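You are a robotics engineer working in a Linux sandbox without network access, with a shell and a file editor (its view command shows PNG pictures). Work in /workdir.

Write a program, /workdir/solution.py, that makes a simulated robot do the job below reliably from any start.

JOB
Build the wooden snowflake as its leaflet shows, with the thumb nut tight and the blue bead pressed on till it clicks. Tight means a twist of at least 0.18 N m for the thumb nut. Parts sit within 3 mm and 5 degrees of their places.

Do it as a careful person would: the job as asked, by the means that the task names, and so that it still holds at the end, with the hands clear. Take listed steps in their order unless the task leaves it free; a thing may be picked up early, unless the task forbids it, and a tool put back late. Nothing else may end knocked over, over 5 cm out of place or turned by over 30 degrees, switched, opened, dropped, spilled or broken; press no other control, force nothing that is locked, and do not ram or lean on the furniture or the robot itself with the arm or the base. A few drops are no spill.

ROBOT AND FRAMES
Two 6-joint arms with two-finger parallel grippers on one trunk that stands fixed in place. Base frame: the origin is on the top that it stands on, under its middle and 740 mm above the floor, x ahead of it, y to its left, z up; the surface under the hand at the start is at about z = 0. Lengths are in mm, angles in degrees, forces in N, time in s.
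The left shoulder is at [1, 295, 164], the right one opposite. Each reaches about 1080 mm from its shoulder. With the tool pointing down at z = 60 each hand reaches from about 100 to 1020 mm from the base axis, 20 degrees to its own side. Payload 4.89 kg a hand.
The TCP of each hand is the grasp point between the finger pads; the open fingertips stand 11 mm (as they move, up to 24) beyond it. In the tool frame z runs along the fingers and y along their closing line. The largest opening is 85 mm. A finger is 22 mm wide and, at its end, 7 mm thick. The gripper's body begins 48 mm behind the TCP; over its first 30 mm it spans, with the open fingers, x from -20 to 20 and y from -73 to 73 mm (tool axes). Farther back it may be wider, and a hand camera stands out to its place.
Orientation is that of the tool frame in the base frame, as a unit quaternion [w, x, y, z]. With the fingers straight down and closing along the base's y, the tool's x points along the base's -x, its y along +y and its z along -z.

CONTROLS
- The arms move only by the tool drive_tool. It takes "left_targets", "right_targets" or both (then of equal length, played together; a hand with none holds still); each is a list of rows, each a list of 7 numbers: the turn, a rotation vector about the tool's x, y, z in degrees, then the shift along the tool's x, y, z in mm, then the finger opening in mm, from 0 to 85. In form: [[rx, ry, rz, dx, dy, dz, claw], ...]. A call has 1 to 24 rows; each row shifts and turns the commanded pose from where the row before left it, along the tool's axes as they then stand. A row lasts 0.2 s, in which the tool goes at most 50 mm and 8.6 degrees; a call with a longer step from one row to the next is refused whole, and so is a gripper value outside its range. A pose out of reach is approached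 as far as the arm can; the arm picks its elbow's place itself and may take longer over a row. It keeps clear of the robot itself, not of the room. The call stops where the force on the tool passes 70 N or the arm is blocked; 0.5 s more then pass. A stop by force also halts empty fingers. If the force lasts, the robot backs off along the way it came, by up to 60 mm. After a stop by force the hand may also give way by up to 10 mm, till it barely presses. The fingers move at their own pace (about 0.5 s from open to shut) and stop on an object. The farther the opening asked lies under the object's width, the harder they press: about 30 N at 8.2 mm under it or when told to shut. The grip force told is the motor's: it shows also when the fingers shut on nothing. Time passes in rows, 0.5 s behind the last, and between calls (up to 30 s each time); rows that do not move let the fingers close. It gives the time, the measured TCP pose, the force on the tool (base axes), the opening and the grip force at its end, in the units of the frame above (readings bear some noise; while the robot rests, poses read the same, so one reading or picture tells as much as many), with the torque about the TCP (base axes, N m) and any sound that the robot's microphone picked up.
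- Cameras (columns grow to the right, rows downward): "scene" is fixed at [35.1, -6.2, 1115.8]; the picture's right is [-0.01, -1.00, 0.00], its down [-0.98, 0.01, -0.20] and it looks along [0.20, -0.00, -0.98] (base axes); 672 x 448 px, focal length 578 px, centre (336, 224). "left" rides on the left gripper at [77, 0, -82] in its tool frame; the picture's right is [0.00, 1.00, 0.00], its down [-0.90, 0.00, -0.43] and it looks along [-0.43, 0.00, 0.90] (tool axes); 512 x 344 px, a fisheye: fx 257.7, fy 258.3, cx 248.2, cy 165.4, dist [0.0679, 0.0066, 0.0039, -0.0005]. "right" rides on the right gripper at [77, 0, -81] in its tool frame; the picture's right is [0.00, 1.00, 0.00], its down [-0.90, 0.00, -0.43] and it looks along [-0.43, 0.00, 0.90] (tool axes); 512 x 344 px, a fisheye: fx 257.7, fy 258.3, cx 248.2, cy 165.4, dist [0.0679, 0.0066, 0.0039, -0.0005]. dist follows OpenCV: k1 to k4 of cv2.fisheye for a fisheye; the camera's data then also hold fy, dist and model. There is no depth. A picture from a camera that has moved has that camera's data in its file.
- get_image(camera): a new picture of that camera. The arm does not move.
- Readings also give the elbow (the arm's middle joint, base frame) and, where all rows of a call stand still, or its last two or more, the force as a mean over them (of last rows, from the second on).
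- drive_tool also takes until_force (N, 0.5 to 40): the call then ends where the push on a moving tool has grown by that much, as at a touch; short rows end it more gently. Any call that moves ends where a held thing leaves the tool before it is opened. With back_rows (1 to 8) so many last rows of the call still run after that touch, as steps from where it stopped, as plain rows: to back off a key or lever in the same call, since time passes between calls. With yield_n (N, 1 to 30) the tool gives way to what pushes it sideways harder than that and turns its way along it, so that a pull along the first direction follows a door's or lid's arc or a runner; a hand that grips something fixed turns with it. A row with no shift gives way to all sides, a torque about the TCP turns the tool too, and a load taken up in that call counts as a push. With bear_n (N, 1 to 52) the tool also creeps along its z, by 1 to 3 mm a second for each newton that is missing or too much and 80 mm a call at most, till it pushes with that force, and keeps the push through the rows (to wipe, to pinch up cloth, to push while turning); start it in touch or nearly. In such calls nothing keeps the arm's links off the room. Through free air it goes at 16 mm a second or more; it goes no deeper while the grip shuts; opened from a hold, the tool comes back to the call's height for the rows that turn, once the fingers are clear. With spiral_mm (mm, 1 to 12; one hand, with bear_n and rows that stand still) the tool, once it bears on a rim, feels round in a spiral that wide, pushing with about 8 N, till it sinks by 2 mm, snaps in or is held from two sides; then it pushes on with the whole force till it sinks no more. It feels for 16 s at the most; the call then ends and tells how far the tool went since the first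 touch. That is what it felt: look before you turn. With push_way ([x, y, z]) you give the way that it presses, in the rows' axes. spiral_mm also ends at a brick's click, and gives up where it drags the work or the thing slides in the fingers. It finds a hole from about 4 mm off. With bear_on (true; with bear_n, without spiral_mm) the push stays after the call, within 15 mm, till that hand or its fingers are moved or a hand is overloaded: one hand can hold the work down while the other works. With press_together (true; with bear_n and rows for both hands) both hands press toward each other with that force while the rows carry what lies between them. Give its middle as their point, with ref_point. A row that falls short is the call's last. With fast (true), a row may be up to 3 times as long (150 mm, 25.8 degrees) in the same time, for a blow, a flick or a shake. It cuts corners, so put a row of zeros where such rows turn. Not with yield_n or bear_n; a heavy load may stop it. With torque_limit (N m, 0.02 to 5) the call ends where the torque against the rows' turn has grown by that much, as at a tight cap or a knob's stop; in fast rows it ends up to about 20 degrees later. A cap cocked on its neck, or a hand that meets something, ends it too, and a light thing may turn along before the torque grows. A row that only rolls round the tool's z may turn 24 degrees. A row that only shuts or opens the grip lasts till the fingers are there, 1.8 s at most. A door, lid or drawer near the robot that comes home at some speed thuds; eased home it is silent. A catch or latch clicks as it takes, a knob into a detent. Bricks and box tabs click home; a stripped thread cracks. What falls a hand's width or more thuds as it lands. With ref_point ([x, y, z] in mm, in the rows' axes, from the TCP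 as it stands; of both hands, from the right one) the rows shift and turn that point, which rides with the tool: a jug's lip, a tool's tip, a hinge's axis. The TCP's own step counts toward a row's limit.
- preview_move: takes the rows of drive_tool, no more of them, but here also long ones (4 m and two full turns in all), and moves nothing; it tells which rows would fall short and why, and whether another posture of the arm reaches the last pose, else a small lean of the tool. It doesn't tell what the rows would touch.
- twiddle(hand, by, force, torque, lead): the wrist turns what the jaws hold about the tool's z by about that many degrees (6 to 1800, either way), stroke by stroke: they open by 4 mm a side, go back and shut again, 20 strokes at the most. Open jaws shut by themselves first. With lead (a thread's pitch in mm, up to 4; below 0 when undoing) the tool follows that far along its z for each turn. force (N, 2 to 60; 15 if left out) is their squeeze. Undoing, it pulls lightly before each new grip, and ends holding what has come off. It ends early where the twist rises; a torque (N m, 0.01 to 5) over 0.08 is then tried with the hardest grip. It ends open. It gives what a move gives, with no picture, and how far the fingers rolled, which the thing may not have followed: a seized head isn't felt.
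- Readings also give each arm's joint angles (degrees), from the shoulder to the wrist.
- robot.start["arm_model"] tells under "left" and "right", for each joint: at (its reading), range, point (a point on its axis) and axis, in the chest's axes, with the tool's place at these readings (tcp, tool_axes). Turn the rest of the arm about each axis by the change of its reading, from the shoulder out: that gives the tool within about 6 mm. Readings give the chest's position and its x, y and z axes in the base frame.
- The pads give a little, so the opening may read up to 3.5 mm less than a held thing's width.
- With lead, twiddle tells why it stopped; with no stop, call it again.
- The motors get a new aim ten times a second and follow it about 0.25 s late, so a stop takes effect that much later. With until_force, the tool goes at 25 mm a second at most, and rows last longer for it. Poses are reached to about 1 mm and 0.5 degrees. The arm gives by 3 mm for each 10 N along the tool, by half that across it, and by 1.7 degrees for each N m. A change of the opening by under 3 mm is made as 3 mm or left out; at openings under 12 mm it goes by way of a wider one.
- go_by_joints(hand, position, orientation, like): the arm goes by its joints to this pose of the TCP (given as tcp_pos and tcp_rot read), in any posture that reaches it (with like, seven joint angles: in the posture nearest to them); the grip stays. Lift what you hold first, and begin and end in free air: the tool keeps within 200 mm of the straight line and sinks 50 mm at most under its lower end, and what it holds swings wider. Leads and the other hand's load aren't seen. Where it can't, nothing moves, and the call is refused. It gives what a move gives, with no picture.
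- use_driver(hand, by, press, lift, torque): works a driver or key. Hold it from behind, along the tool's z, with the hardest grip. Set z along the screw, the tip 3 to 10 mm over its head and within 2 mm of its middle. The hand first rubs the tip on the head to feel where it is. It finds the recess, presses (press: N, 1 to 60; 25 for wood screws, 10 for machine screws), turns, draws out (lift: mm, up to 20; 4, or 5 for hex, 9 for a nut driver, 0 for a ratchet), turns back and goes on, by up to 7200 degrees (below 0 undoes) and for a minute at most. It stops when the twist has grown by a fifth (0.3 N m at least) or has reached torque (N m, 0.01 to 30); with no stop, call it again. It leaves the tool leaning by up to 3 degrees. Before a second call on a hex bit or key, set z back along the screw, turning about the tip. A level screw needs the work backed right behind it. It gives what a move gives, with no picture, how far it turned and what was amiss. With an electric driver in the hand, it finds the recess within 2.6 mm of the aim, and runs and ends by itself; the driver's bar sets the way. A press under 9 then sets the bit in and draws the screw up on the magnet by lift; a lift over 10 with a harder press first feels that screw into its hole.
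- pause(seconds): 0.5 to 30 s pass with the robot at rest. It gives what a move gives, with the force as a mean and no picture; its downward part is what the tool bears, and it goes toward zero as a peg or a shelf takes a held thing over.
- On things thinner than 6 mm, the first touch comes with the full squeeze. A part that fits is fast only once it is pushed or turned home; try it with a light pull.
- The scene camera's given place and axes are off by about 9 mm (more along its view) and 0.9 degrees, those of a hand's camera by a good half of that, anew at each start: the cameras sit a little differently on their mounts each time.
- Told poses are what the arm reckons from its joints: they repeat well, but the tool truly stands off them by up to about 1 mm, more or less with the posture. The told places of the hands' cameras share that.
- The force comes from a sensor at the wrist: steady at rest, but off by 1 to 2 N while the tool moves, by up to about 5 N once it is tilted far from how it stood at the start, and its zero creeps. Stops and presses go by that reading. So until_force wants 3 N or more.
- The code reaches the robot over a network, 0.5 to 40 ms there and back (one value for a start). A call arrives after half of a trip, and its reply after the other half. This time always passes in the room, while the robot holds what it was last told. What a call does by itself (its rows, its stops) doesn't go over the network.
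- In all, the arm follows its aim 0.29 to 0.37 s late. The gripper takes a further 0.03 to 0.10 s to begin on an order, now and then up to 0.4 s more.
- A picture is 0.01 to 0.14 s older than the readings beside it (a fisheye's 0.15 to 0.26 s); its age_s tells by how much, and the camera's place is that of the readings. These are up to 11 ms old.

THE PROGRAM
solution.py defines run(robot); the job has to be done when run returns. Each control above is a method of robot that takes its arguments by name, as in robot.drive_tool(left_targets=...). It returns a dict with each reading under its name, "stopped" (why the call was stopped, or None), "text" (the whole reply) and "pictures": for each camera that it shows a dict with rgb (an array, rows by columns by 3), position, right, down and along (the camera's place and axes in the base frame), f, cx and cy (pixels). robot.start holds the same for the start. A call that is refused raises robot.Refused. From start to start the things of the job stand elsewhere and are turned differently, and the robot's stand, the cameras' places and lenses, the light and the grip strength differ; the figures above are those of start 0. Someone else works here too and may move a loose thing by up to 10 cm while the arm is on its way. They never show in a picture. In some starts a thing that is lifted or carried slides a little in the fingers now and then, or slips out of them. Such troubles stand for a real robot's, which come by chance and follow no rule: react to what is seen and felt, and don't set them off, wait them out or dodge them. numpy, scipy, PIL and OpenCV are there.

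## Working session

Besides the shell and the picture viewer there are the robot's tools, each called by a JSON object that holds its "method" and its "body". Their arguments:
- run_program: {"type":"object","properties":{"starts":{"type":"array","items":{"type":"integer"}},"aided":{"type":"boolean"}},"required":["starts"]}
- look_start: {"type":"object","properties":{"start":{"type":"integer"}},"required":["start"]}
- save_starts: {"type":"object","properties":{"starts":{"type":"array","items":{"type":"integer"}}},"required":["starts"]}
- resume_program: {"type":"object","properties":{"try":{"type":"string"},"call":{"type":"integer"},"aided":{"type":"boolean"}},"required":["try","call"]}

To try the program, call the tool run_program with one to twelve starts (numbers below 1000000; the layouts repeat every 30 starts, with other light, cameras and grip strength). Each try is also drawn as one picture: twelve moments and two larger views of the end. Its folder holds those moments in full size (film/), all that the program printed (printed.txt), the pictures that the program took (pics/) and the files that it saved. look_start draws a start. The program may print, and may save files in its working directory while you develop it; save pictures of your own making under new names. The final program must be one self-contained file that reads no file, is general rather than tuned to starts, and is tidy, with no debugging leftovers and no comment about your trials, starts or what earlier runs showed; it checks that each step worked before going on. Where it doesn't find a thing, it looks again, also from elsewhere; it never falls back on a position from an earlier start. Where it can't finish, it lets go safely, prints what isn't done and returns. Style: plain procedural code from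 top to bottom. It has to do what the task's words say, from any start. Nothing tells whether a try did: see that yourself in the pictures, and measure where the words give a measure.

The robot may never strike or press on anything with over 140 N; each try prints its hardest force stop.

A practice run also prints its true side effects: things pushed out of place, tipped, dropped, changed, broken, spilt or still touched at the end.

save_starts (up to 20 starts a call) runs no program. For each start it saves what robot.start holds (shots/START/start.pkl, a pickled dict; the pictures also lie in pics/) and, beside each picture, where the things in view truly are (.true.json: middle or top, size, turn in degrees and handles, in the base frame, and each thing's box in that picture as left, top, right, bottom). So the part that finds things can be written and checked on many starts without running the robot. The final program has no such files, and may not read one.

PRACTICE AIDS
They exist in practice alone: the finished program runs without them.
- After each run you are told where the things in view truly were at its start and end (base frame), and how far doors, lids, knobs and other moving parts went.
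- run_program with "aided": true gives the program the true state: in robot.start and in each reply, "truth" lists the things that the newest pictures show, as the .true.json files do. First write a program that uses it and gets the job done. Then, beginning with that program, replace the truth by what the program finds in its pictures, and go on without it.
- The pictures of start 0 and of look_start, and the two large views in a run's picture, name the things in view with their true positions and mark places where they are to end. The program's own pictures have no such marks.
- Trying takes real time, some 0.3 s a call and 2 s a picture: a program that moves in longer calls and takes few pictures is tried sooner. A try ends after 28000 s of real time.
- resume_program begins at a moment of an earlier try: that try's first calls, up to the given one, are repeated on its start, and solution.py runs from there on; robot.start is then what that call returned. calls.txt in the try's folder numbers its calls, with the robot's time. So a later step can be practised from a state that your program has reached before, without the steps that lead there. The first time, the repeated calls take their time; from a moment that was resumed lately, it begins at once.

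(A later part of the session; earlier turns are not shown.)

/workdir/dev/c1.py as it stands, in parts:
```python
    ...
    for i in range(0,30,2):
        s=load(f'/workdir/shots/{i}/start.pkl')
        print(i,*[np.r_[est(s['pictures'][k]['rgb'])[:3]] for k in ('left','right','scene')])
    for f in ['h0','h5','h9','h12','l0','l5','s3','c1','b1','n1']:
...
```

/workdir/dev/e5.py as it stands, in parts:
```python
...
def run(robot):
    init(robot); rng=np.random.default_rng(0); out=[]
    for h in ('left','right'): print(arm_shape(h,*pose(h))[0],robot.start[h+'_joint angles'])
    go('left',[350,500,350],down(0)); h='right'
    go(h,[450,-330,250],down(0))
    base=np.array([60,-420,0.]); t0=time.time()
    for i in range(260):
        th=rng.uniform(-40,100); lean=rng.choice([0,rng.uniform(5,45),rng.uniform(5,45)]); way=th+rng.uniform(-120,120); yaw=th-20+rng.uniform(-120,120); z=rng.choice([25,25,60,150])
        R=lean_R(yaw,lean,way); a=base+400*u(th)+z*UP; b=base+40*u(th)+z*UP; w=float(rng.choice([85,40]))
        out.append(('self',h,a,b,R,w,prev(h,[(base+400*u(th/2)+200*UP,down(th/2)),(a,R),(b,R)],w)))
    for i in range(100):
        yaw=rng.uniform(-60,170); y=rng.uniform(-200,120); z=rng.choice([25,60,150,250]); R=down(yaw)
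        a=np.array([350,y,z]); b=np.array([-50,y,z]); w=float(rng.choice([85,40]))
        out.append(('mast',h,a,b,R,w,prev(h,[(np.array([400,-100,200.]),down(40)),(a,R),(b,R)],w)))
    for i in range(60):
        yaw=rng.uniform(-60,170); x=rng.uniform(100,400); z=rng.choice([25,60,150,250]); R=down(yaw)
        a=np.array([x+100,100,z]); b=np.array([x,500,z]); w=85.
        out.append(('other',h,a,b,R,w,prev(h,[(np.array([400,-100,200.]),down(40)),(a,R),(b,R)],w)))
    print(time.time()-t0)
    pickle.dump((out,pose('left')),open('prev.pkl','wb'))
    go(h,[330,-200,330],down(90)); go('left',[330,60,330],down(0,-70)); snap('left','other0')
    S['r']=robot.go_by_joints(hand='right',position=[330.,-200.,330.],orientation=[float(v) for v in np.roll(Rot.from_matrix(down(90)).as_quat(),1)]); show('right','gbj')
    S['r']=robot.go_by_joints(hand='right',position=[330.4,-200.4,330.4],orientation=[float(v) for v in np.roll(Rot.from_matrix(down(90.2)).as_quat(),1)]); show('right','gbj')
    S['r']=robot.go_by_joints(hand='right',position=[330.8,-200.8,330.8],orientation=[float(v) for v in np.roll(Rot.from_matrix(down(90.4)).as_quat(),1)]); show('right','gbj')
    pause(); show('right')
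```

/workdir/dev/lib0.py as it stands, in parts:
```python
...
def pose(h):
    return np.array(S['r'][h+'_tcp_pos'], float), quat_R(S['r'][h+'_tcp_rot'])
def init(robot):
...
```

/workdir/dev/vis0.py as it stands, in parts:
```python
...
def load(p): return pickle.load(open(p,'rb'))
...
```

View /tmp/m.png

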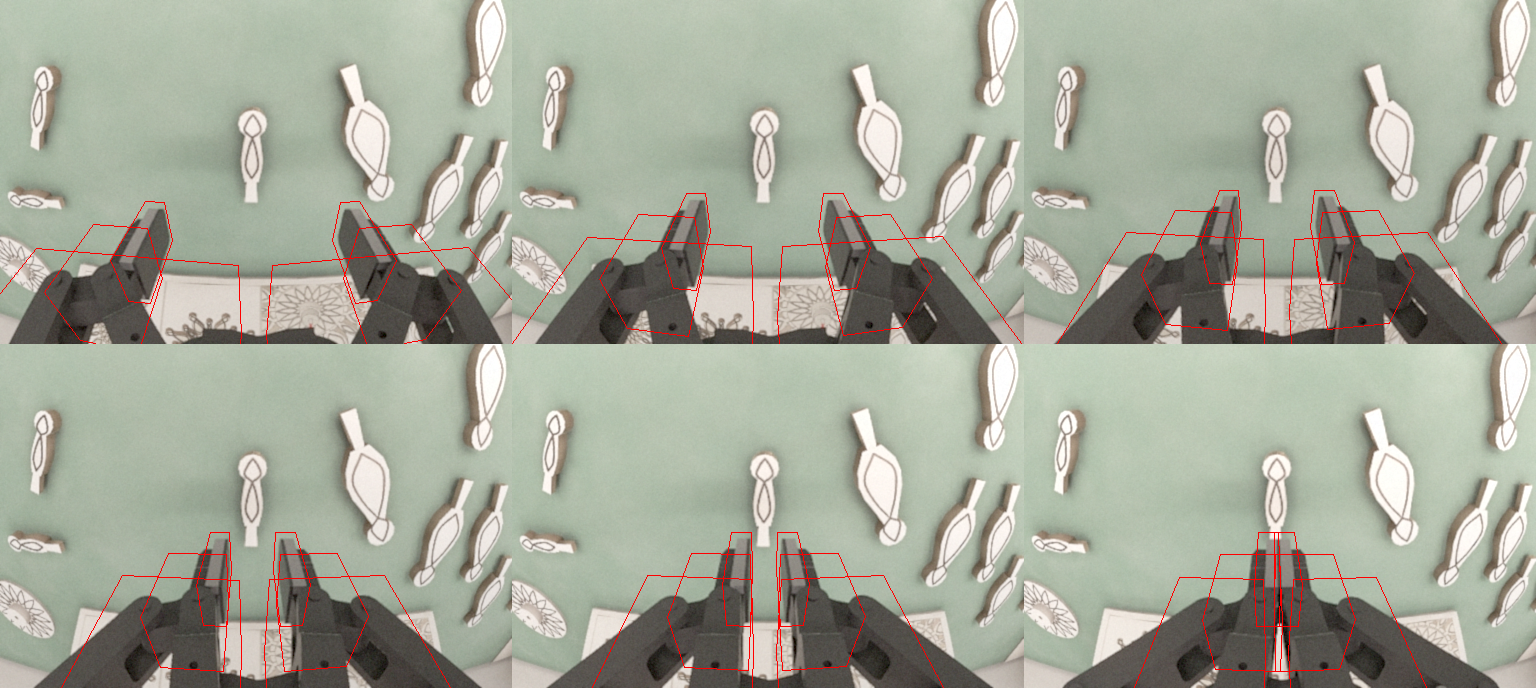

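```bash
mkdir -p /workdir/src; cd /workdir/src; cat > p1.py <<'E'
"""Builds the wooden snowflake: long arms, short arms, cover, thumb nut, bead.

Lengths are in mm and angles in degrees. A thing on the table is a dict with
its "kind" and its "pose" (x, y, yaw); an arm's yaw points from tenon to head.
A hand's pose is a pair of the TCP's position and the tool's axes (columns).
"""
import itertools

import cv2
import numpy as np
from scipy import ndimage
from scipy.optimize import least_squares
from scipy.spatial.transform import Rotation


# ---------------------------------------------------------------- geometry

UP = np.array([0.0, 0.0, 1.0])


def unit(v):
    return v / np.linalg.norm(v, axis=-1, keepdims=True)


def wrap(angle, period=360.0):
    return (angle + period / 2) % period - period / 2


def heading(angle):
    a = np.radians(angle)
    return np.stack([np.cos(a), np.sin(a), 0 * a], -1)


def bearing(v):
    return np.degrees(np.arctan2(v[..., 1], v[..., 0]))


def turn(vector):
    """Rotation matrix of a rotation vector."""
    return Rotation.from_rotvec(np.radians(vector)).as_matrix()


def point(xy, z=0.0):
    return np.array([xy[0], xy[1], z], float)


def apart(a, b):
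    return np.hypot(a[0] - b[0], a[1] - b[1])


def laid(points, pose):
    """Points of a part's own plane, with the part at this pose."""
    return np.asarray(points)[..., :2] @ turn(pose[2] * UP)[:2, :2].T + pose[:2]


def circle(radius, corners):
    return radius * heading(np.arange(corners) * 360 / corners)[:, :2]


def arm_outline(flank, head_at, head_radius):
    head = [head_at, 0] + head_radius * heading(np.arange(-120, 121, 30))[:, :2]
    flank = np.array(flank)
    return np.vstack([flank * [1, -1], head, flank[::-1]])


def hub_outline():
    sectors = []
    for k in range(16):
        depth, inner, mouth = (43.58, 5.47, 4.11) if k % 2 else (34.57, 6.28, 4.13)
        corners = [(62.03, -mouth), (depth, -inner), (depth, inner), (62.03, mouth), (62.04, 12.34)]
        sectors.append(laid(corners, (0, 0, 22.5 * k)))
    return np.vstack(sectors)


# ---------------------------------------------------------------- the kit

OUTLINE = {
    "hub": hub_outline(),
    "long": arm_outline([(-58.67, 5.79), (-30.82, 3.61), (-30.82, 7.49), (-17.84, 15.44), (-5.8, 17.73),
                         (6.13, 15.99), (20, 10.53), (33.96, 5.9)], 46.15, 12.52),
    "short": arm_outline([(-37.34, 4.97), (-18.27, 3.59), (-18.27, 5.28), (-7.55, 7.43), (0.52, 7.83),
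                          (10.75, 6.41), (18.93, 4.88)], 27.52, 9.83),
    "cover": circle(54.9, 36),
    "nut": circle(13.8, 24),
    "bead": circle(8.5, 16),
}
FACE = {"hub": 12, "long": 12, "short": 12, "cover": 4, "nut": 12, "bead": 11}    # height of the outline
HEIGHT = {"hub": 50, "long": 12, "short": 12, "cover": 16, "nut": 12, "bead": 21}
COUNT = {"hub": 1, "long": 8, "short": 8, "cover": 1, "nut": 1, "bead": 1}
SYMMETRY = {"hub": 45, "long": 360, "short": 360, "cover": 0, "nut": 0, "bead": 0}
SEAT = {"long": 93.7, "short": 81.4}    # from the stud to the middle of a fitted arm
FLAKE_RADIUS = 153


def contour(corners, step=1.5, trim=1.0):
    """Points along an outline, clear of its corners, and the outward normals there."""
    points, normals = [], []
    for a, b in zip(corners, np.roll(corners, -1, 0)):
        length = np.linalg.norm(b - a)
        count = int((length - 2 * trim) / step) + 1
        shares = np.linspace(trim, length - trim, count) / length if count > 1 else [0.5]
        points += [[*(a + s * (b - a)), 0] for s in shares]
        normals += [[(b - a)[1] / length, (a - b)[0] / length, 0]] * len(shares)
    return np.array(points), np.array(normals)


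CONTOUR = {kind: contour(corners) for kind, corners in OUTLINE.items()}


def fingertip(width):
    """How far the fingertips stand beyond the TCP at this opening."""
    return np.sqrt(57.5 ** 2 - (width / 2 - 5.5) ** 2) - 33


E
cat > p2.py <<'E'
# ---------------------------------------------------------------- pictures

def colour_measures(rgb):
    """How green and how blue each pixel is, whatever its brightness."""
    log = np.log(cv2.GaussianBlur(rgb.astype(np.float32), (0, 0), 1.0) + 6)
    return log[..., 1] - (log[..., 0] + log[..., 2]) / 2, log[..., 2] - log[..., 0]


def mat_colour(rgb):
    """The mat's two colour measures as this camera renders them."""
    green, blue = colour_measures(rgb)
    mat = (green > 0.09) & (rgb[..., 1] > 50)
    return np.median(green[mat]), np.median(blue[mat])


def aim(view, mount):
    """Corrects the camera's told place by a shift and a turn on its mount."""
    position, axes = view["told"]
    view["position"] = position + axes @ mount[:3]
    view["axes"] = axes @ turn(mount[3:6])


def project(view, points):
    local = (points - view["position"]) @ view["axes"]
    radius = np.hypot(local[..., 0], local[..., 1]) + 1e-9
    angle = np.minimum(np.arctan2(radius, local[..., 2]), 1.5)
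    bent = angle * np.polyval([*view["dist"][::-1], 1], angle ** 2)
    return view["centre"] + view["focal"] * local[..., :2] * (bent / radius)[..., None]


def make_view(picture, pose, width, mount, colour):
    """A hand camera's picture with its geometry and the layers that the searches use."""
    left, _, right = np.linalg.svd(np.array([picture["right"], picture["down"], picture["along"]]).T)
    view = {"told": (np.array(picture["position"], float), left @ right), "dist": np.array(picture["dist"]),
            "centre": np.array([picture["cx"], picture["cy"]]), "focal": np.array([picture["f"], picture["fy"]])}
    aim(view, mount)

    rgb = np.asarray(picture["rgb"], np.float32)
    clear = np.zeros(rgb.shape[:2], np.uint8)
    clear[3:-26, 3:-3] = 1
    tip = fingertip(width)
    for side, (x, y, z) in itertools.product((-1, 1), ((12, 10, (tip - 38, tip + 1)), (16, 32, (-70, tip - 27)))):
        box = np.array(list(itertools.product((-x, x), (side * (width / 2 - 0.5), side * (width / 2 + y)), z)))
        corners = project(view, pose[0] + box @ pose[1].T)
        cv2.fillConvexPoly(clear, cv2.convexHull(corners.round().astype(np.int32)), 0)

    green, blue = colour_measures(rgb)
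    green, blue = green - colour[0], blue - colour[1]
    mat = (green > -0.075) & (blue > -0.17) & (blue < 0.12) & (rgb[..., 1] > 25)
    light = (rgb[..., 0] + rgb[..., 2]) / 2
    weight = cv2.erode(mat.astype(np.float32), np.ones((5, 5))) + 1e-9
    level = [cv2.GaussianBlur(layer, (0, 0), 12) + 0.01 * layer.mean() for layer in (light * weight, weight)]
    view["clear"] = clear.astype(np.float32)
    view["mat"] = mat.astype(np.float32)
    view["wood"] = np.clip((light * level[1] / level[0] - 1.05) / 0.3, 0, 1).astype(np.float32) * ~mat
    view["blue"] = np.clip(blue / 0.24, 0, 1).astype(np.float32)
    view["light"] = cv2.GaussianBlur(np.log(light + 30), (0, 0), 0.5)
    view["other"] = -green
    return view


def sample(view, layer, pixels):
    """A layer's values at these pixels, zero outside the picture."""
    flat = pixels.reshape(-1, 2)
    return ndimage.map_coordinates(view[layer], flat.T[::-1], order=1).reshape(pixels.shape[:-1])


def grid(xs, ys, z):
    return np.stack(np.broadcast_arrays(xs[:, None], ys[None, :], float(z)), -1)


# ---------------------------------------------------------------- finding and measuring parts

def stencil(outlines, yaw, cell, rim=5.0):
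    """Weights that give a layer's mean inside these outlines less its mean just around them."""
    half = int((max(np.linalg.norm(o, axis=1).max() for o in outlines) + rim) / cell) + 2
    size, fine = 2 * half + 1, 3
    inside = np.zeros((size * fine, size * fine), np.uint8)
    for outline in outlines:
        corners = (laid(outline, (0, 0, yaw))[:, ::-1] / cell + half + 0.5) * fine - 0.5
        cv2.fillPoly(inside, [(corners * 16).round().astype(np.int32)], 1, shift=4)
    gap = cv2.distanceTransform(1 - inside, cv2.DIST_L2, 3) * cell / fine
    parts = [cv2.resize(m.astype(np.float32), (size, size), interpolation=cv2.INTER_AREA)
             for m in (inside, (gap > 0.5) & (gap < rim))]
    return parts[0] / parts[0].sum() - parts[1] / parts[1].sum()


def match(view, kind, low, high, cell, outlines=None):
    """Poses between the corners low and high where the picture looks like this part, best first."""
    xs, ys = np.arange(low[0], high[0], cell), np.arange(low[1], high[1], cell)
    pixels = project(view, grid(xs, ys, FACE[kind]))
    clear = sample(view, "clear", pixels)
    if kind == "nut":
        layer = 1 - sample(view, "mat", pixels)
    elif kind == "bead":
        layer = sample(view, "blue", pixels)
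    else:
        layer = cv2.morphologyEx(sample(view, "wood", pixels), cv2.MORPH_CLOSE, np.ones((2, 2)), anchor=(0, 0))
        layer = np.roll(layer, (1, 1), (0, 1))
    layer = (layer - 0.5) * clear
    best, yaws = np.full(layer.shape, -1.0), np.zeros(layer.shape)
    for yaw in np.arange(0, 360 if outlines else SYMMETRY[kind] or 1, 5 if cell > 1 else 3):
        score = cv2.filter2D(layer, -1, stencil(outlines or [OUTLINE[kind]], yaw, cell), borderType=cv2.BORDER_CONSTANT)
        yaws[score > best] = yaw
        best = np.maximum(best, score)
    peaks = (best == ndimage.maximum_filter(best, int(20 / cell))) & (best > 0.4)
    found = [(best[i, j], np.array([xs[i], ys[j], yaws[i, j]])) for i, j in zip(*np.nonzero(peaks))]
    return sorted(found, key=lambda f: -f[0])


def posed(points, pose):
    """Points of a part's face at a full pose: x, y, yaw, height, pitch, roll."""
    axes = turn(pose[2] * UP) @ turn([pose[5], pose[4], 0])
    return points @ axes.T + [pose[0], pose[1], pose[3]]


def find_edges(view, layer, points, normals, pose, reach):
    """Where the layer drops near each contour point: the pixel, the way across and whether it is usable."""
    at = project(view, posed(points, pose))
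    along = project(view, posed(points + 0.2 * np.cross(UP, normals), pose)) - at
    across = unit(np.stack([-along[:, 1], along[:, 0]], -1))
    steps = np.arange(-reach - 1.5, reach + 1.51, 0.25)
    line = at[:, None] + steps[:, None] * across[:, None]
    values = sample(view, layer, line)
    drop = values[:, :-4] - values[:, 4:]
    rows = np.arange(len(points))
    peak = np.argmax(drop[:, 4:-4], 1) + 4
    around = peak[:, None] + np.arange(-4, 5)
    weight = np.clip(drop[rows[:, None], around] - drop[rows, peak][:, None] / 2, 1e-9, None)
    offset = (weight * steps[2:-2][around]).sum(1) / weight.sum(1)
    visible = sample(view, "clear", line[:, [4, -5]]).min(1) > 0.99
    sharp = (drop[rows, peak] > EDGE_STEP[layer]) & (np.abs(offset) < reach - 0.1)
    return at + offset[:, None] * across, across, visible, visible & sharp


EDGE_STEP = {"light": 0.045, "other": 0.02, "blue": 0.1}


def fit_outline(view, kind, pose, height=None, slack=1e-3, keep=None, reaches=(5, 3, 2, 1.5)):
    """Fits a part's outline to the picture's edges.

    Returns the full pose, the share of the contour that is in view and the share of that which fits.
    slack is how far height, pitch and roll may stray; keep picks contour points.
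    """
    layer = {"nut": "other", "bead": "blue"}.get(kind, "light")
    points, normals = CONTOUR[kind]
    if keep is not None:
        points, normals = points[keep], normals[keep]
    first = np.array([*pose[:3], FACE[kind] if height is None else height, 0, 0, 0.25], float)
    spread = np.array([20, 20, 20 if SYMMETRY[kind] else 1e-3, slack, slack, slack / 2, 0.5])
    full = first.copy()
    for reach in reaches:
        edges, across, visible, usable = find_edges(view, layer, points, normals, full, reach)

        def misfit(q):
            return ((edges - project(view, posed(points, q))) * across).sum(1) - q[6]

        for _ in range(4):
            error = misfit(full)
            slope = np.array([error - misfit(full + step) for step in 0.01 * np.eye(7)]).T / 0.01
            weight = usable / (1 + (error / (0.2 * reach)) ** 2) / 0.6 ** 2
            full += np.linalg.solve((slope.T * weight) @ slope + np.diag(spread ** -2.0),
                                    (slope.T * weight) @ error + (first - full) / spread ** 2)
    fitting = usable & (np.abs(misfit(full)) < 0.7)
    return full[:6], visible.mean(), fitting.sum() / max(visible.sum(), 1)


E
cat > ../dev/v1.py <<'E'
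import sys,glob,json,pickle,time
exec(open('/workdir/src/p1.py').read()+open('/workdir/src/p2.py').read())
np.set_printoptions(precision=2,suppress=True,linewidth=170)
def qR(q): return Rotation.from_quat(np.roll(q,-1)).as_matrix()
COL={'hub':(255,0,0),'long':(0,0,255),'short':(0,160,255),'cover':(255,0,255),'nut':(0,255,255),'bead':(255,255,0)}
ims=[]
for i in map(int,sys.argv[1:]):
    s=pickle.load(open(f'/workdir/shots/{i}/start.pkl','rb'))
    for h in ('left','right'):
        pic=s['pictures'][h]; t0=time.time()
        v=make_view(pic,(np.array(s[h+'_tcp_pos']),qR(s[h+'_tcp_rot'])),85,np.zeros(6),mat_colour(pic['rgb']))
        im=cv2.resize(pic['rgb'][...,::-1],None,fx=1.5,fy=1.5); c=v['position']
        for kind in OUTLINE:
            for sc,pose in match(v,kind,c[:2]-[150,450],c[:2]+[400,450],2):
                full,vis,fit=fit_outline(v,kind,pose,reaches=(2.5,2,1.5))
                if sc<0.5: continue
                uv=project(v,posed(np.c_[OUTLINE[kind],0*OUTLINE[kind][:,0]],full))*1.5
                cv2.polylines(im,[uv.round().astype(np.int32)],True,COL[kind],1)
                cv2.putText(im,f'{sc*100:.0f}/{fit*100:.0f}',tuple((uv.mean(0)+[5,-12+24*(kind in('short','cover'))]).astype(int)),0,0.4,COL[kind],1)
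        ims.append(im); print(i,h,round(time.time()-t0,2))
cv2.imwrite('/tmp/m.png',np.vstack([np.hstack(ims[i:i+2]) for i in range(0,len(ims),2)]))
E
cd ..; python dev/v1.py 1 10
```

```text
1 left 1.35
1 right 1.27
10 left 1.42
10 right 1.21
```

View /tmp/m.png

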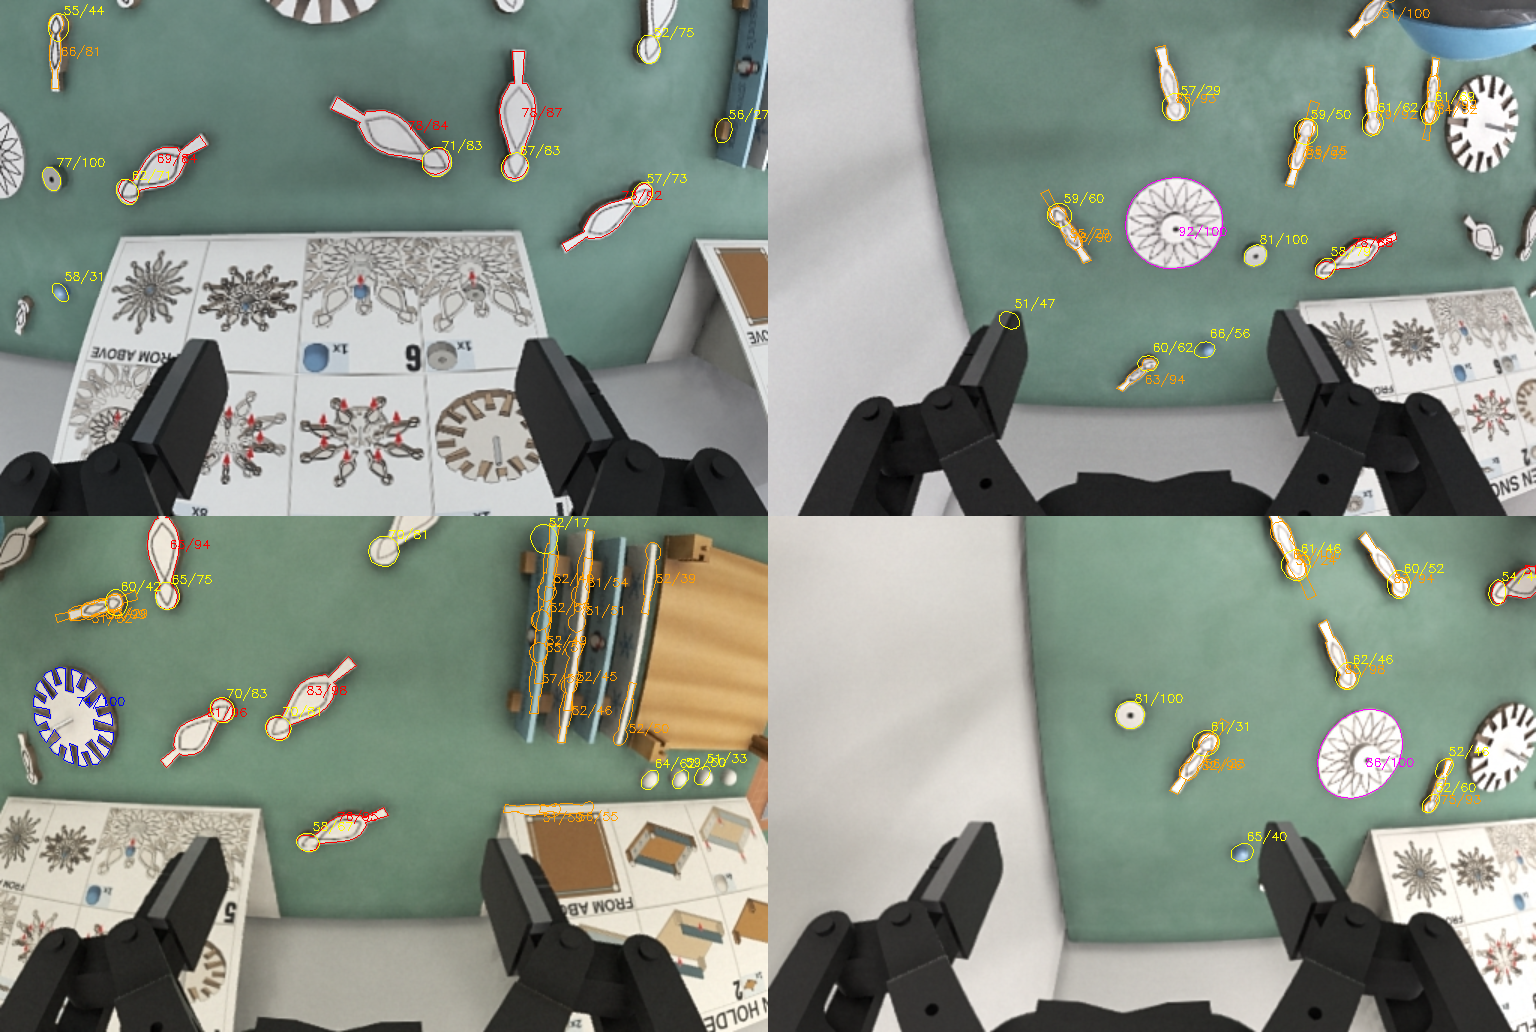

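```bash
cd /workdir; cat > dev/v2.py <<'E'
import sys,glob,json,pickle,time
exec(open('/workdir/src/p1.py').read()+open('/workdir/src/p2.py').read())
np.set_printoptions(precision=2,suppress=True,linewidth=170)
def qR(q): return Rotation.from_quat(np.roll(q,-1)).as_matrix()
d=np.array([0.08,3.46,5.92,0.17,0.46,0.4]); V=[]; crops=[]
for k in range(8):
    p=pickle.load(open(f'runs/005_start0/b{k}.pkl','rb'))
    v=make_view(p,(np.array(p['tcp']),qR(p['rot'])),85,d,mat_colour(p['rgb']))
    c=project(v,np.array([244.8,-220,11])).round().astype(int)
    g,b=colour_measures(p['rgb']); col=mat_colour(p['rgb'])
    print(k,(b-col[1])[c[1]-16:c[1]+17:4,c[0]],(g-col[0])[c[1]-16:c[1]+17:8,c[0]])
    v['b']=b-col[1]
    m=(v['b']>0.1).astype(np.uint8); n,l=cv2.connectedComponents(m); m=l==l[c[1],c[0]]
    pts=np.argwhere(m)[:,::-1].astype(float); V.append((v,pts))
    crops.append(np.vstack([cv2.resize(x[c[1]-28:c[1]+28,c[0]-28:c[0]+28],None,fx=4,fy=4,interpolation=cv2.INTER_CUBIC) for x in (p['rgb'][...,::-1],np.dstack([v['blue']*255]*3).astype(np.uint8))]))
cv2.imwrite('/tmp/m.png',np.hstack(crops))
D=heading(np.arange(0,360,15))[:,:2]
def model(q):
    x,y,R,H,dome,r0,z1=q; prof=[(r0,0),(R,z1)]+[(R*np.cos(a),H-dome+dome*np.sin(a)) for a in np.linspace(0,1.5,8)]
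    return np.vstack([np.c_[circle(r,36)+[x,y],np.full(36,z)] for r,z in prof])
def f(q): return np.concatenate([(project(v,model(q))@D.T).max(0)-(pts@D.T).max(0)-0.3 for v,pts in V])
r=least_squares(f,[244.8,-220,8.5,21,7,7,3]); print(r.x,np.abs(r.fun).mean())
E
python dev/v2.py
```

```text
0 [0.27 0.23 0.19 0.09 0.1  0.14 0.2  0.21 0.15] [-0.09 -0.11 -0.11 -0.11 -0.1 ]
1 [0.35 0.33 0.28 0.22 0.13 0.14 0.19 0.13 0.01] [-0.08 -0.09 -0.12 -0.11 -0.  ]
2 [0.3  0.26 0.23 0.23 0.18 0.14 0.19 0.24 0.16] [-0.09 -0.11 -0.12 -0.11 -0.07]
3 [0.27 0.27 0.26 0.24 0.21 0.08 0.09 0.13 0.02] [-0.05 -0.11 -0.11 -0.11 -0.03]
4 [0.31 0.26 0.21 0.19 0.13 0.11 0.13 0.21 0.15] [-0.09 -0.11 -0.11 -0.11 -0.09]
5 [0.3  0.3  0.26 0.24 0.21 0.11 0.11 0.14 0.03] [-0.06 -0.1  -0.11 -0.11 -0.01]
6 [0.27 0.23 0.17 0.1  0.07 0.13 0.18 0.2  0.14] [-0.09 -0.11 -0.12 -0.11 -0.1 ]
7 [ 0.35  0.34  0.29  0.21  0.12  0.18  0.24  0.15 -0.  ] [-0.08 -0.09 -0.12 -0.11  0.02]
[ 238.99 -209.6    42.24  -21.62  -65.25    9.36   43.62] 92.45169875198302
```

View /tmp/m.png

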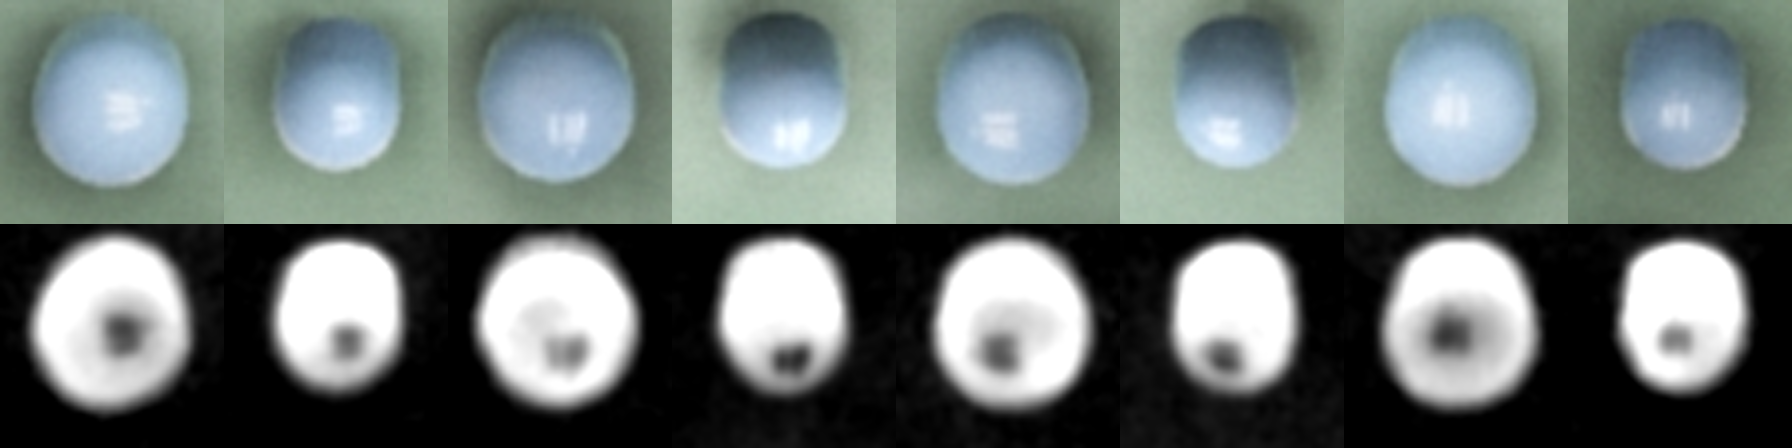

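```bash
cd /workdir; sed -i 's|np.clip(blue / 0.24, 0, 1)|np.clip((blue - green) / 0.3, 0, 1)|' src/p2.py; sed -i "s/m=(v\['b'\]>0.1)/m=(v['blue']>0.5)/; /^    print(k/d" dev/v2.py; cat >> dev/v2.py <<'E'
q=r.x
for v,pts in V:
    rr=least_squares(lambda s:(project(v,model([s[0],s[1],*q[2:]]))@D.T).max(0)-(pts@D.T).max(0)-s[2],[244,-220,0]); print(rr.x,np.abs(rr.fun).mean())
E
python dev/v2.py
```

```text
[ 245.01 -220.23    9.08   17.9     9.12    8.79    5.51] 0.40999435832567777
[ 244.97 -220.58    0.3 ] 0.262387597027495
[ 244.84 -220.29    0.23] 0.23962168511387025
[ 245.43 -220.16    0.56] 0.3493059673986096
[ 245.22 -220.09    0.52] 0.2156252566032152
[ 244.81 -220.26    0.13] 0.15175716938096154
[ 245.01 -220.18    0.23] 0.28387090734698334
[ 244.86 -220.15    0.21] 0.24672107459797474
[ 244.82 -219.75    0.19] 0.21664311724741922
```

```bash
cd /workdir/src; python - <<'E'
s=open('p1.py').read()
s=s.replace('''    "bead": circle(8.5, 16),
}''','''    "bead": circle(9, 16),
}
DISCS = {    # each part as discs along its axis: place and radius
    "hub": [(0, 63.3)],
    "long": [(-53, 7), (-43, 5.5), (-32, 7), (-19, 15), (-6, 18), (8, 16), (22, 10), (33, 7), (46, 12.6)],
    "short": [(-32, 6), (-22, 5.5), (-12, 7), (0, 8), (12, 6.5), (27.5, 10)],
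    "cover": [(0, 55)],
    "nut": [(0, 14)],
    "bead": [(0, 9)],
}
BEAD_SKIN = np.vstack([np.c_[circle(radius, 24), np.full(24, z)]
                       for radius, z in [(8.8, 0)] + [(9, 0), (0, 9)] @ np.zeros((2, 2)) ])'''.split('BEAD_SKIN')[0]+'''BEAD_SKIN = np.vstack([np.c_[circle(radius, 24), np.full(24, z)]
                       for radius, z in [(8.8, 0), *(9 * heading(np.arange(0, 90, 12))[:, :2] + [0, 9])]])''')
s=s.replace('"bead": 11}','"bead": 9}').replace('"bead": 21}','"bead": 18}')
s=s.replace('''def fingertip(width):''','''def discs(kind, pose):
    """The part's footprint at one pose or at many: x, y and radius of each disc."""
    pose = np.asarray(pose, float)[..., None, :]
    along, radius = np.array(DISCS[kind], float).T
    middles = pose[..., :2] + along[:, None] * heading(pose[..., 2])[..., :2]
    return np.concatenate([middles, 0 * middles[..., :1] + radius[:, None]], -1)


def gap(a, b):
    """The least free distance between two sets of discs or balls; a may hold many sets."""
    between = np.linalg.norm(a[..., :, None, :-1] - b[:, :-1], axis=-1) - a[..., :, None, -1] - b[:, -1]
    return between.min((-1, -2), initial=1e3)


def fingertip(width):''')
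open('p1.py','w').write(s)
s=open('p2.py').read()
s=s.replace('''

EDGE_STEP = {"light": 0.045, "other": 0.02, "blue": 0.1}
''','').replace('EDGE_STEP[layer]','(0.045 if layer == "light" else 0.02)').replace('''layer = {"nut": "other", "bead": "blue"}.get(kind, "light")''','''layer = "other" if kind == "nut" else "light"''')
s=s.replace("(best > 0.4)","(best > 0.45)")
s+='''def fit_bead(view, pose, base=0.0):
    """Fits the bead's silhouette to the blue patch there; returns what fit_outline returns."""
    full = np.array([pose[0], pose[1], 0, base, 0, 0], float)
    middle = project(view, point(pose, base + 9))
    labels, count = ndimage.label(view["blue"] > 0.5)
    pixels = np.argwhere(labels)[:, ::-1]
    if not count:
        return full, 0.0, 0.0
    column, row = pixels[np.argmin(np.linalg.norm(pixels - middle, axis=1))]
    patch = np.argwhere(labels == labels[row, column])[:, ::-1]
    ways = heading(np.arange(0, 360, 15))[:, :2].T

    def misfit(q):
        return (project(view, BEAD_SKIN + point(q, base)) @ ways).max(0) - (patch @ ways).max(0) - 0.3

    result = least_squares(misfit, full[:2], bounds=(full[:2] - 8, full[:2] + 8))
    full[:2] = result.x
    visible = sample(view, "clear", project(view, BEAD_SKIN + point(full, base))).mean()
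    return full, visible, np.mean(np.abs(result.fun) < 1.3)


def has_hole(view, pose, height):
    inner, outer = (sample(view, "light", project(view, np.c_[circle(r, 12) + pose[:2], np.full(12, height)])).mean()
                    for r in (1.2, 8.5))
    return inner < outer - 0.12


def detect(view, kinds, taken):
    """The parts that lie flat and well in view, apart from the discs in taken."""
    place = view["position"]
    extent = min(1.7 * place[2], 520)
    cells = grid(place[0] + np.arange(-extent, extent, 10), place[1] + np.arange(-extent, extent, 10), 0)
    near = np.linalg.norm(cells[..., :2] - place[:2], axis=-1) < extent
    cells = cells[near & (sample(view, "mat", project(view, cells)) > 0.5)]
    things = []
    for kind in kinds if len(cells) else ():
        for _, pose in match(view, kind, cells.min(0) - 10, cells.max(0) + 10, 2.0):
            if gap(discs(kind, pose), taken) < -5:
                continue
            distance = np.linalg.norm(point(pose) - place)
            if kind == "bead":
                full, visible, fitting = fit_bead(view, pose)
            else:
                reach = np.clip(900 / distance, 2.2, 5)
                full, visible, fitting = fit_outline(view, kind, pose, slack=2, reaches=(reach, reach, 2, 1.5))
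                full, visible, fitting = fit_outline(view, kind, full, reaches=(2.5, 1.5))
            if visible > 0.85 and fitting > 0.75 and (kind != "nut" or has_hole(view, full, 12)):
                things.append({"kind": kind, "pose": full[:3], "distance": distance, "fitting": fitting})
                taken = np.vstack([taken, discs(kind, full[:3])])
    return things


'''
open('p2.py','w').write(s)
E
cat > ../dev/v1.py <<'E'
import sys,glob,json,pickle,time
exec(open('/workdir/src/p1.py').read()+open('/workdir/src/p2.py').read())
np.set_printoptions(precision=2,suppress=True,linewidth=170)
def qR(q): return Rotation.from_quat(np.roll(q,-1)).as_matrix()
COL={'hub':(255,0,0),'long':(0,0,255),'short':(0,160,255),'cover':(255,0,255),'nut':(0,255,255),'bead':(255,255,0)}
ims=[]; FP=[]; n=0; miss=[]; errs=[]; t0=time.time(); other=[]
for i in range(30):
    s=pickle.load(open(f'/workdir/shots/{i}/start.pkl','rb'))
    T={}
    for f in glob.glob(f'/workdir/shots/{i}/pics/*.true.json'):
        j=json.load(open(f)); j=j if isinstance(j,list) else j.get('things',j)
        for t in j: T[tuple(t['centre'])]=t
    for h in ('left','right'):
        pic=s['pictures'][h]
        v=make_view(pic,(np.array(s[h+'_tcp_pos']),qR(s[h+'_tcp_rot'])),85,np.zeros(6),mat_colour(pic['rgb']))
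        th=detect(v,list(OUTLINE),np.zeros((0,3)))
        im=pic['rgb'][...,::-1].copy()
        for t in th:
            uv=project(v,np.c_[laid(OUTLINE[t['kind']],t['pose']),np.full(len(OUTLINE[t['kind']]),12)])
            cv2.polylines(im,[uv.round().astype(np.int32)],True,COL[t['kind']],2)
            m=[x for x in T.values() if apart(x['centre'],t['pose'])<20 and t['kind'] in x['name']]
            if m: errs.append([apart(m[0]['centre'],t['pose']),abs(wrap(m[0]['yaw']-t['pose'][2],SYMMETRY[t['kind']])),t['fitting']])
            else: other.append((i,h,t['kind'],t['pose'].round().tolist(),round(t['fitting'],2)))
        for x in T.values():
            k=[k for k in OUTLINE if k in x['name']][0]
            P=np.c_[laid(OUTLINE[k],[*x['centre'][:2],x['yaw']]),np.full(len(OUTLINE[k]),12)]
            ring=project(v,np.c_[laid(OUTLINE[k]*[1.25,2.5],[*x['centre'][:2],x['yaw']]),np.full(len(OUTLINE[k]),0)])
            d=np.linalg.norm(x['centre']-v['position'])
            if sample(v,'clear',project(v,P)).min()>0.9 and sample(v,'mat',ring).mean()>0.6 and d<520 and not any(apart(x['centre'],t['pose'])<20 for t in th): miss.append((i,h,k,round(d)))
        ims.append(im[:260])
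errs=np.array(errs); print(time.time()-t0,len(errs),np.percentile(errs,[5,50,95,100],axis=0),(errs[:,1]>20).sum()); print(len(miss),miss)
pickle.dump(other,open('/tmp/other.pkl','wb'))
import collections; print(collections.Counter(o[2] for o in other))
for k in range(2): cv2.imwrite(f'/tmp/m{k}.png',cv2.resize(np.vstack([np.hstack(ims[i:i+5]) for i in range(30*k,30*k+30,5)]),None,fx=0.7,fy=0.7,interpolation=cv2.INTER_AREA))
E
cd ..; python dev/v1.py
```

```text
75.32385659217834 293 [[ 1.64  0.04  0.87]
 [ 6.63  0.37  0.97]
 [15.74  0.89  1.  ]
 [19.7   1.55  1.  ]] 0
3 [(13, 'left', 'hub', 335), (13, 'left', 'long', 437), (13, 'left', 'long', 492)]
Counter({'cover': 44, 'nut': 33, 'bead': 23, 'short': 22})
```

View /tmp/m0.png

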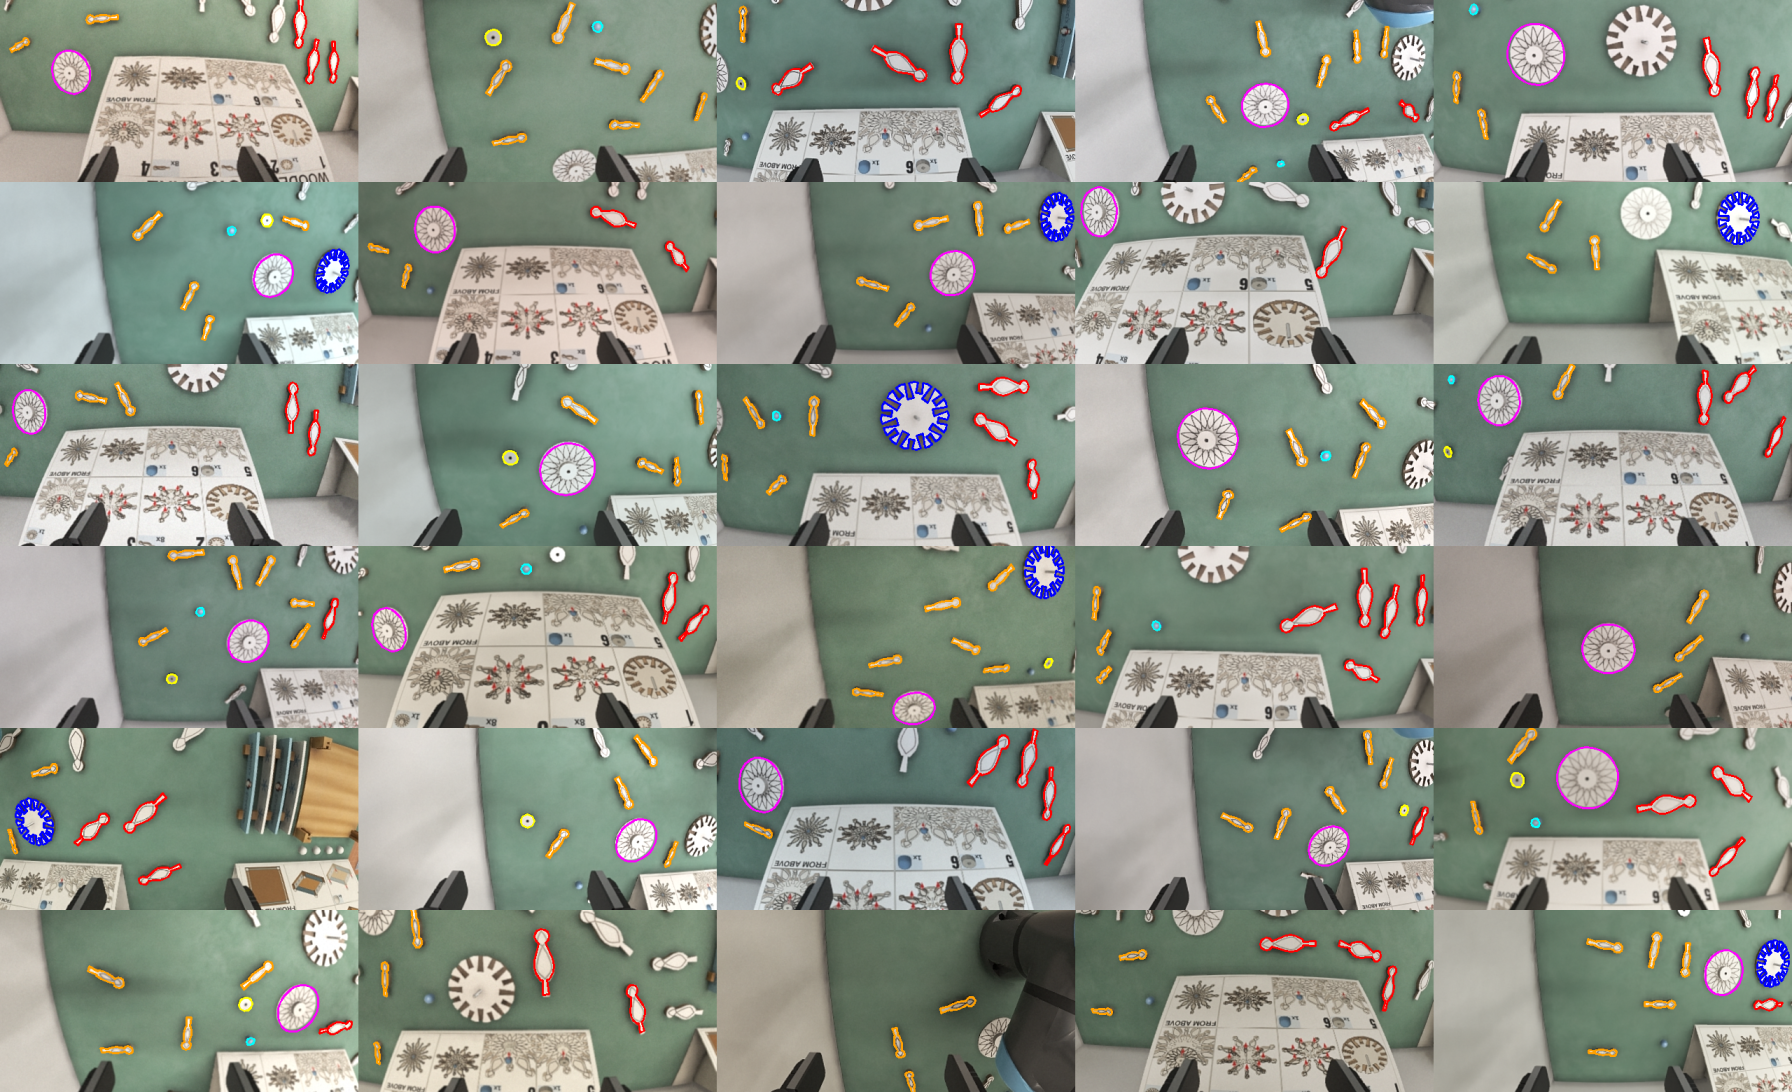

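```bash
cd /workdir/src; python - <<'E'
s=open('p2.py').read()
s=s.replace('''                full, visible, fitting = fit_outline(view, kind, pose, slack=2, reaches=(reach, reach, 2, 1.5))
                full, visible, fitting = fit_outline(view, kind, full, reaches=(2.5, 1.5))
''','''                _, visible, fitting = fit_outline(view, kind, pose, slack=3, reaches=(reach, reach, 2.5, 2, 1.5))
                full = fit_outline(view, kind, pose, reaches=(reach, reach, 2.5, 2))[0]
''')
s=s.replace("(best > 0.45)",'(best > (0.3 if kind == "bead" else 0.45))')
s=s.replace('''    labels, count = ndimage.label(view["blue"] > 0.5)
''','''    around = middle + np.vstack([circle(radius, 8) for radius in (1, 3, 5)])
    labels, count = ndimage.label(view["blue"] > max(0.3, sample(view, "blue", around).max() / 2))
''')
open('p2.py','w').write(s)
E
cd ..; python dev/v1.py
```

```text
82.04774308204651 302 [[ 1.64  0.04  0.92]
 [ 6.73  0.36  0.98]
 [15.75  0.89  1.  ]
 [19.92  1.56  1.  ]] 0
0 []
Counter({'cover': 45, 'bead': 40, 'nut': 33, 'short': 23})
```

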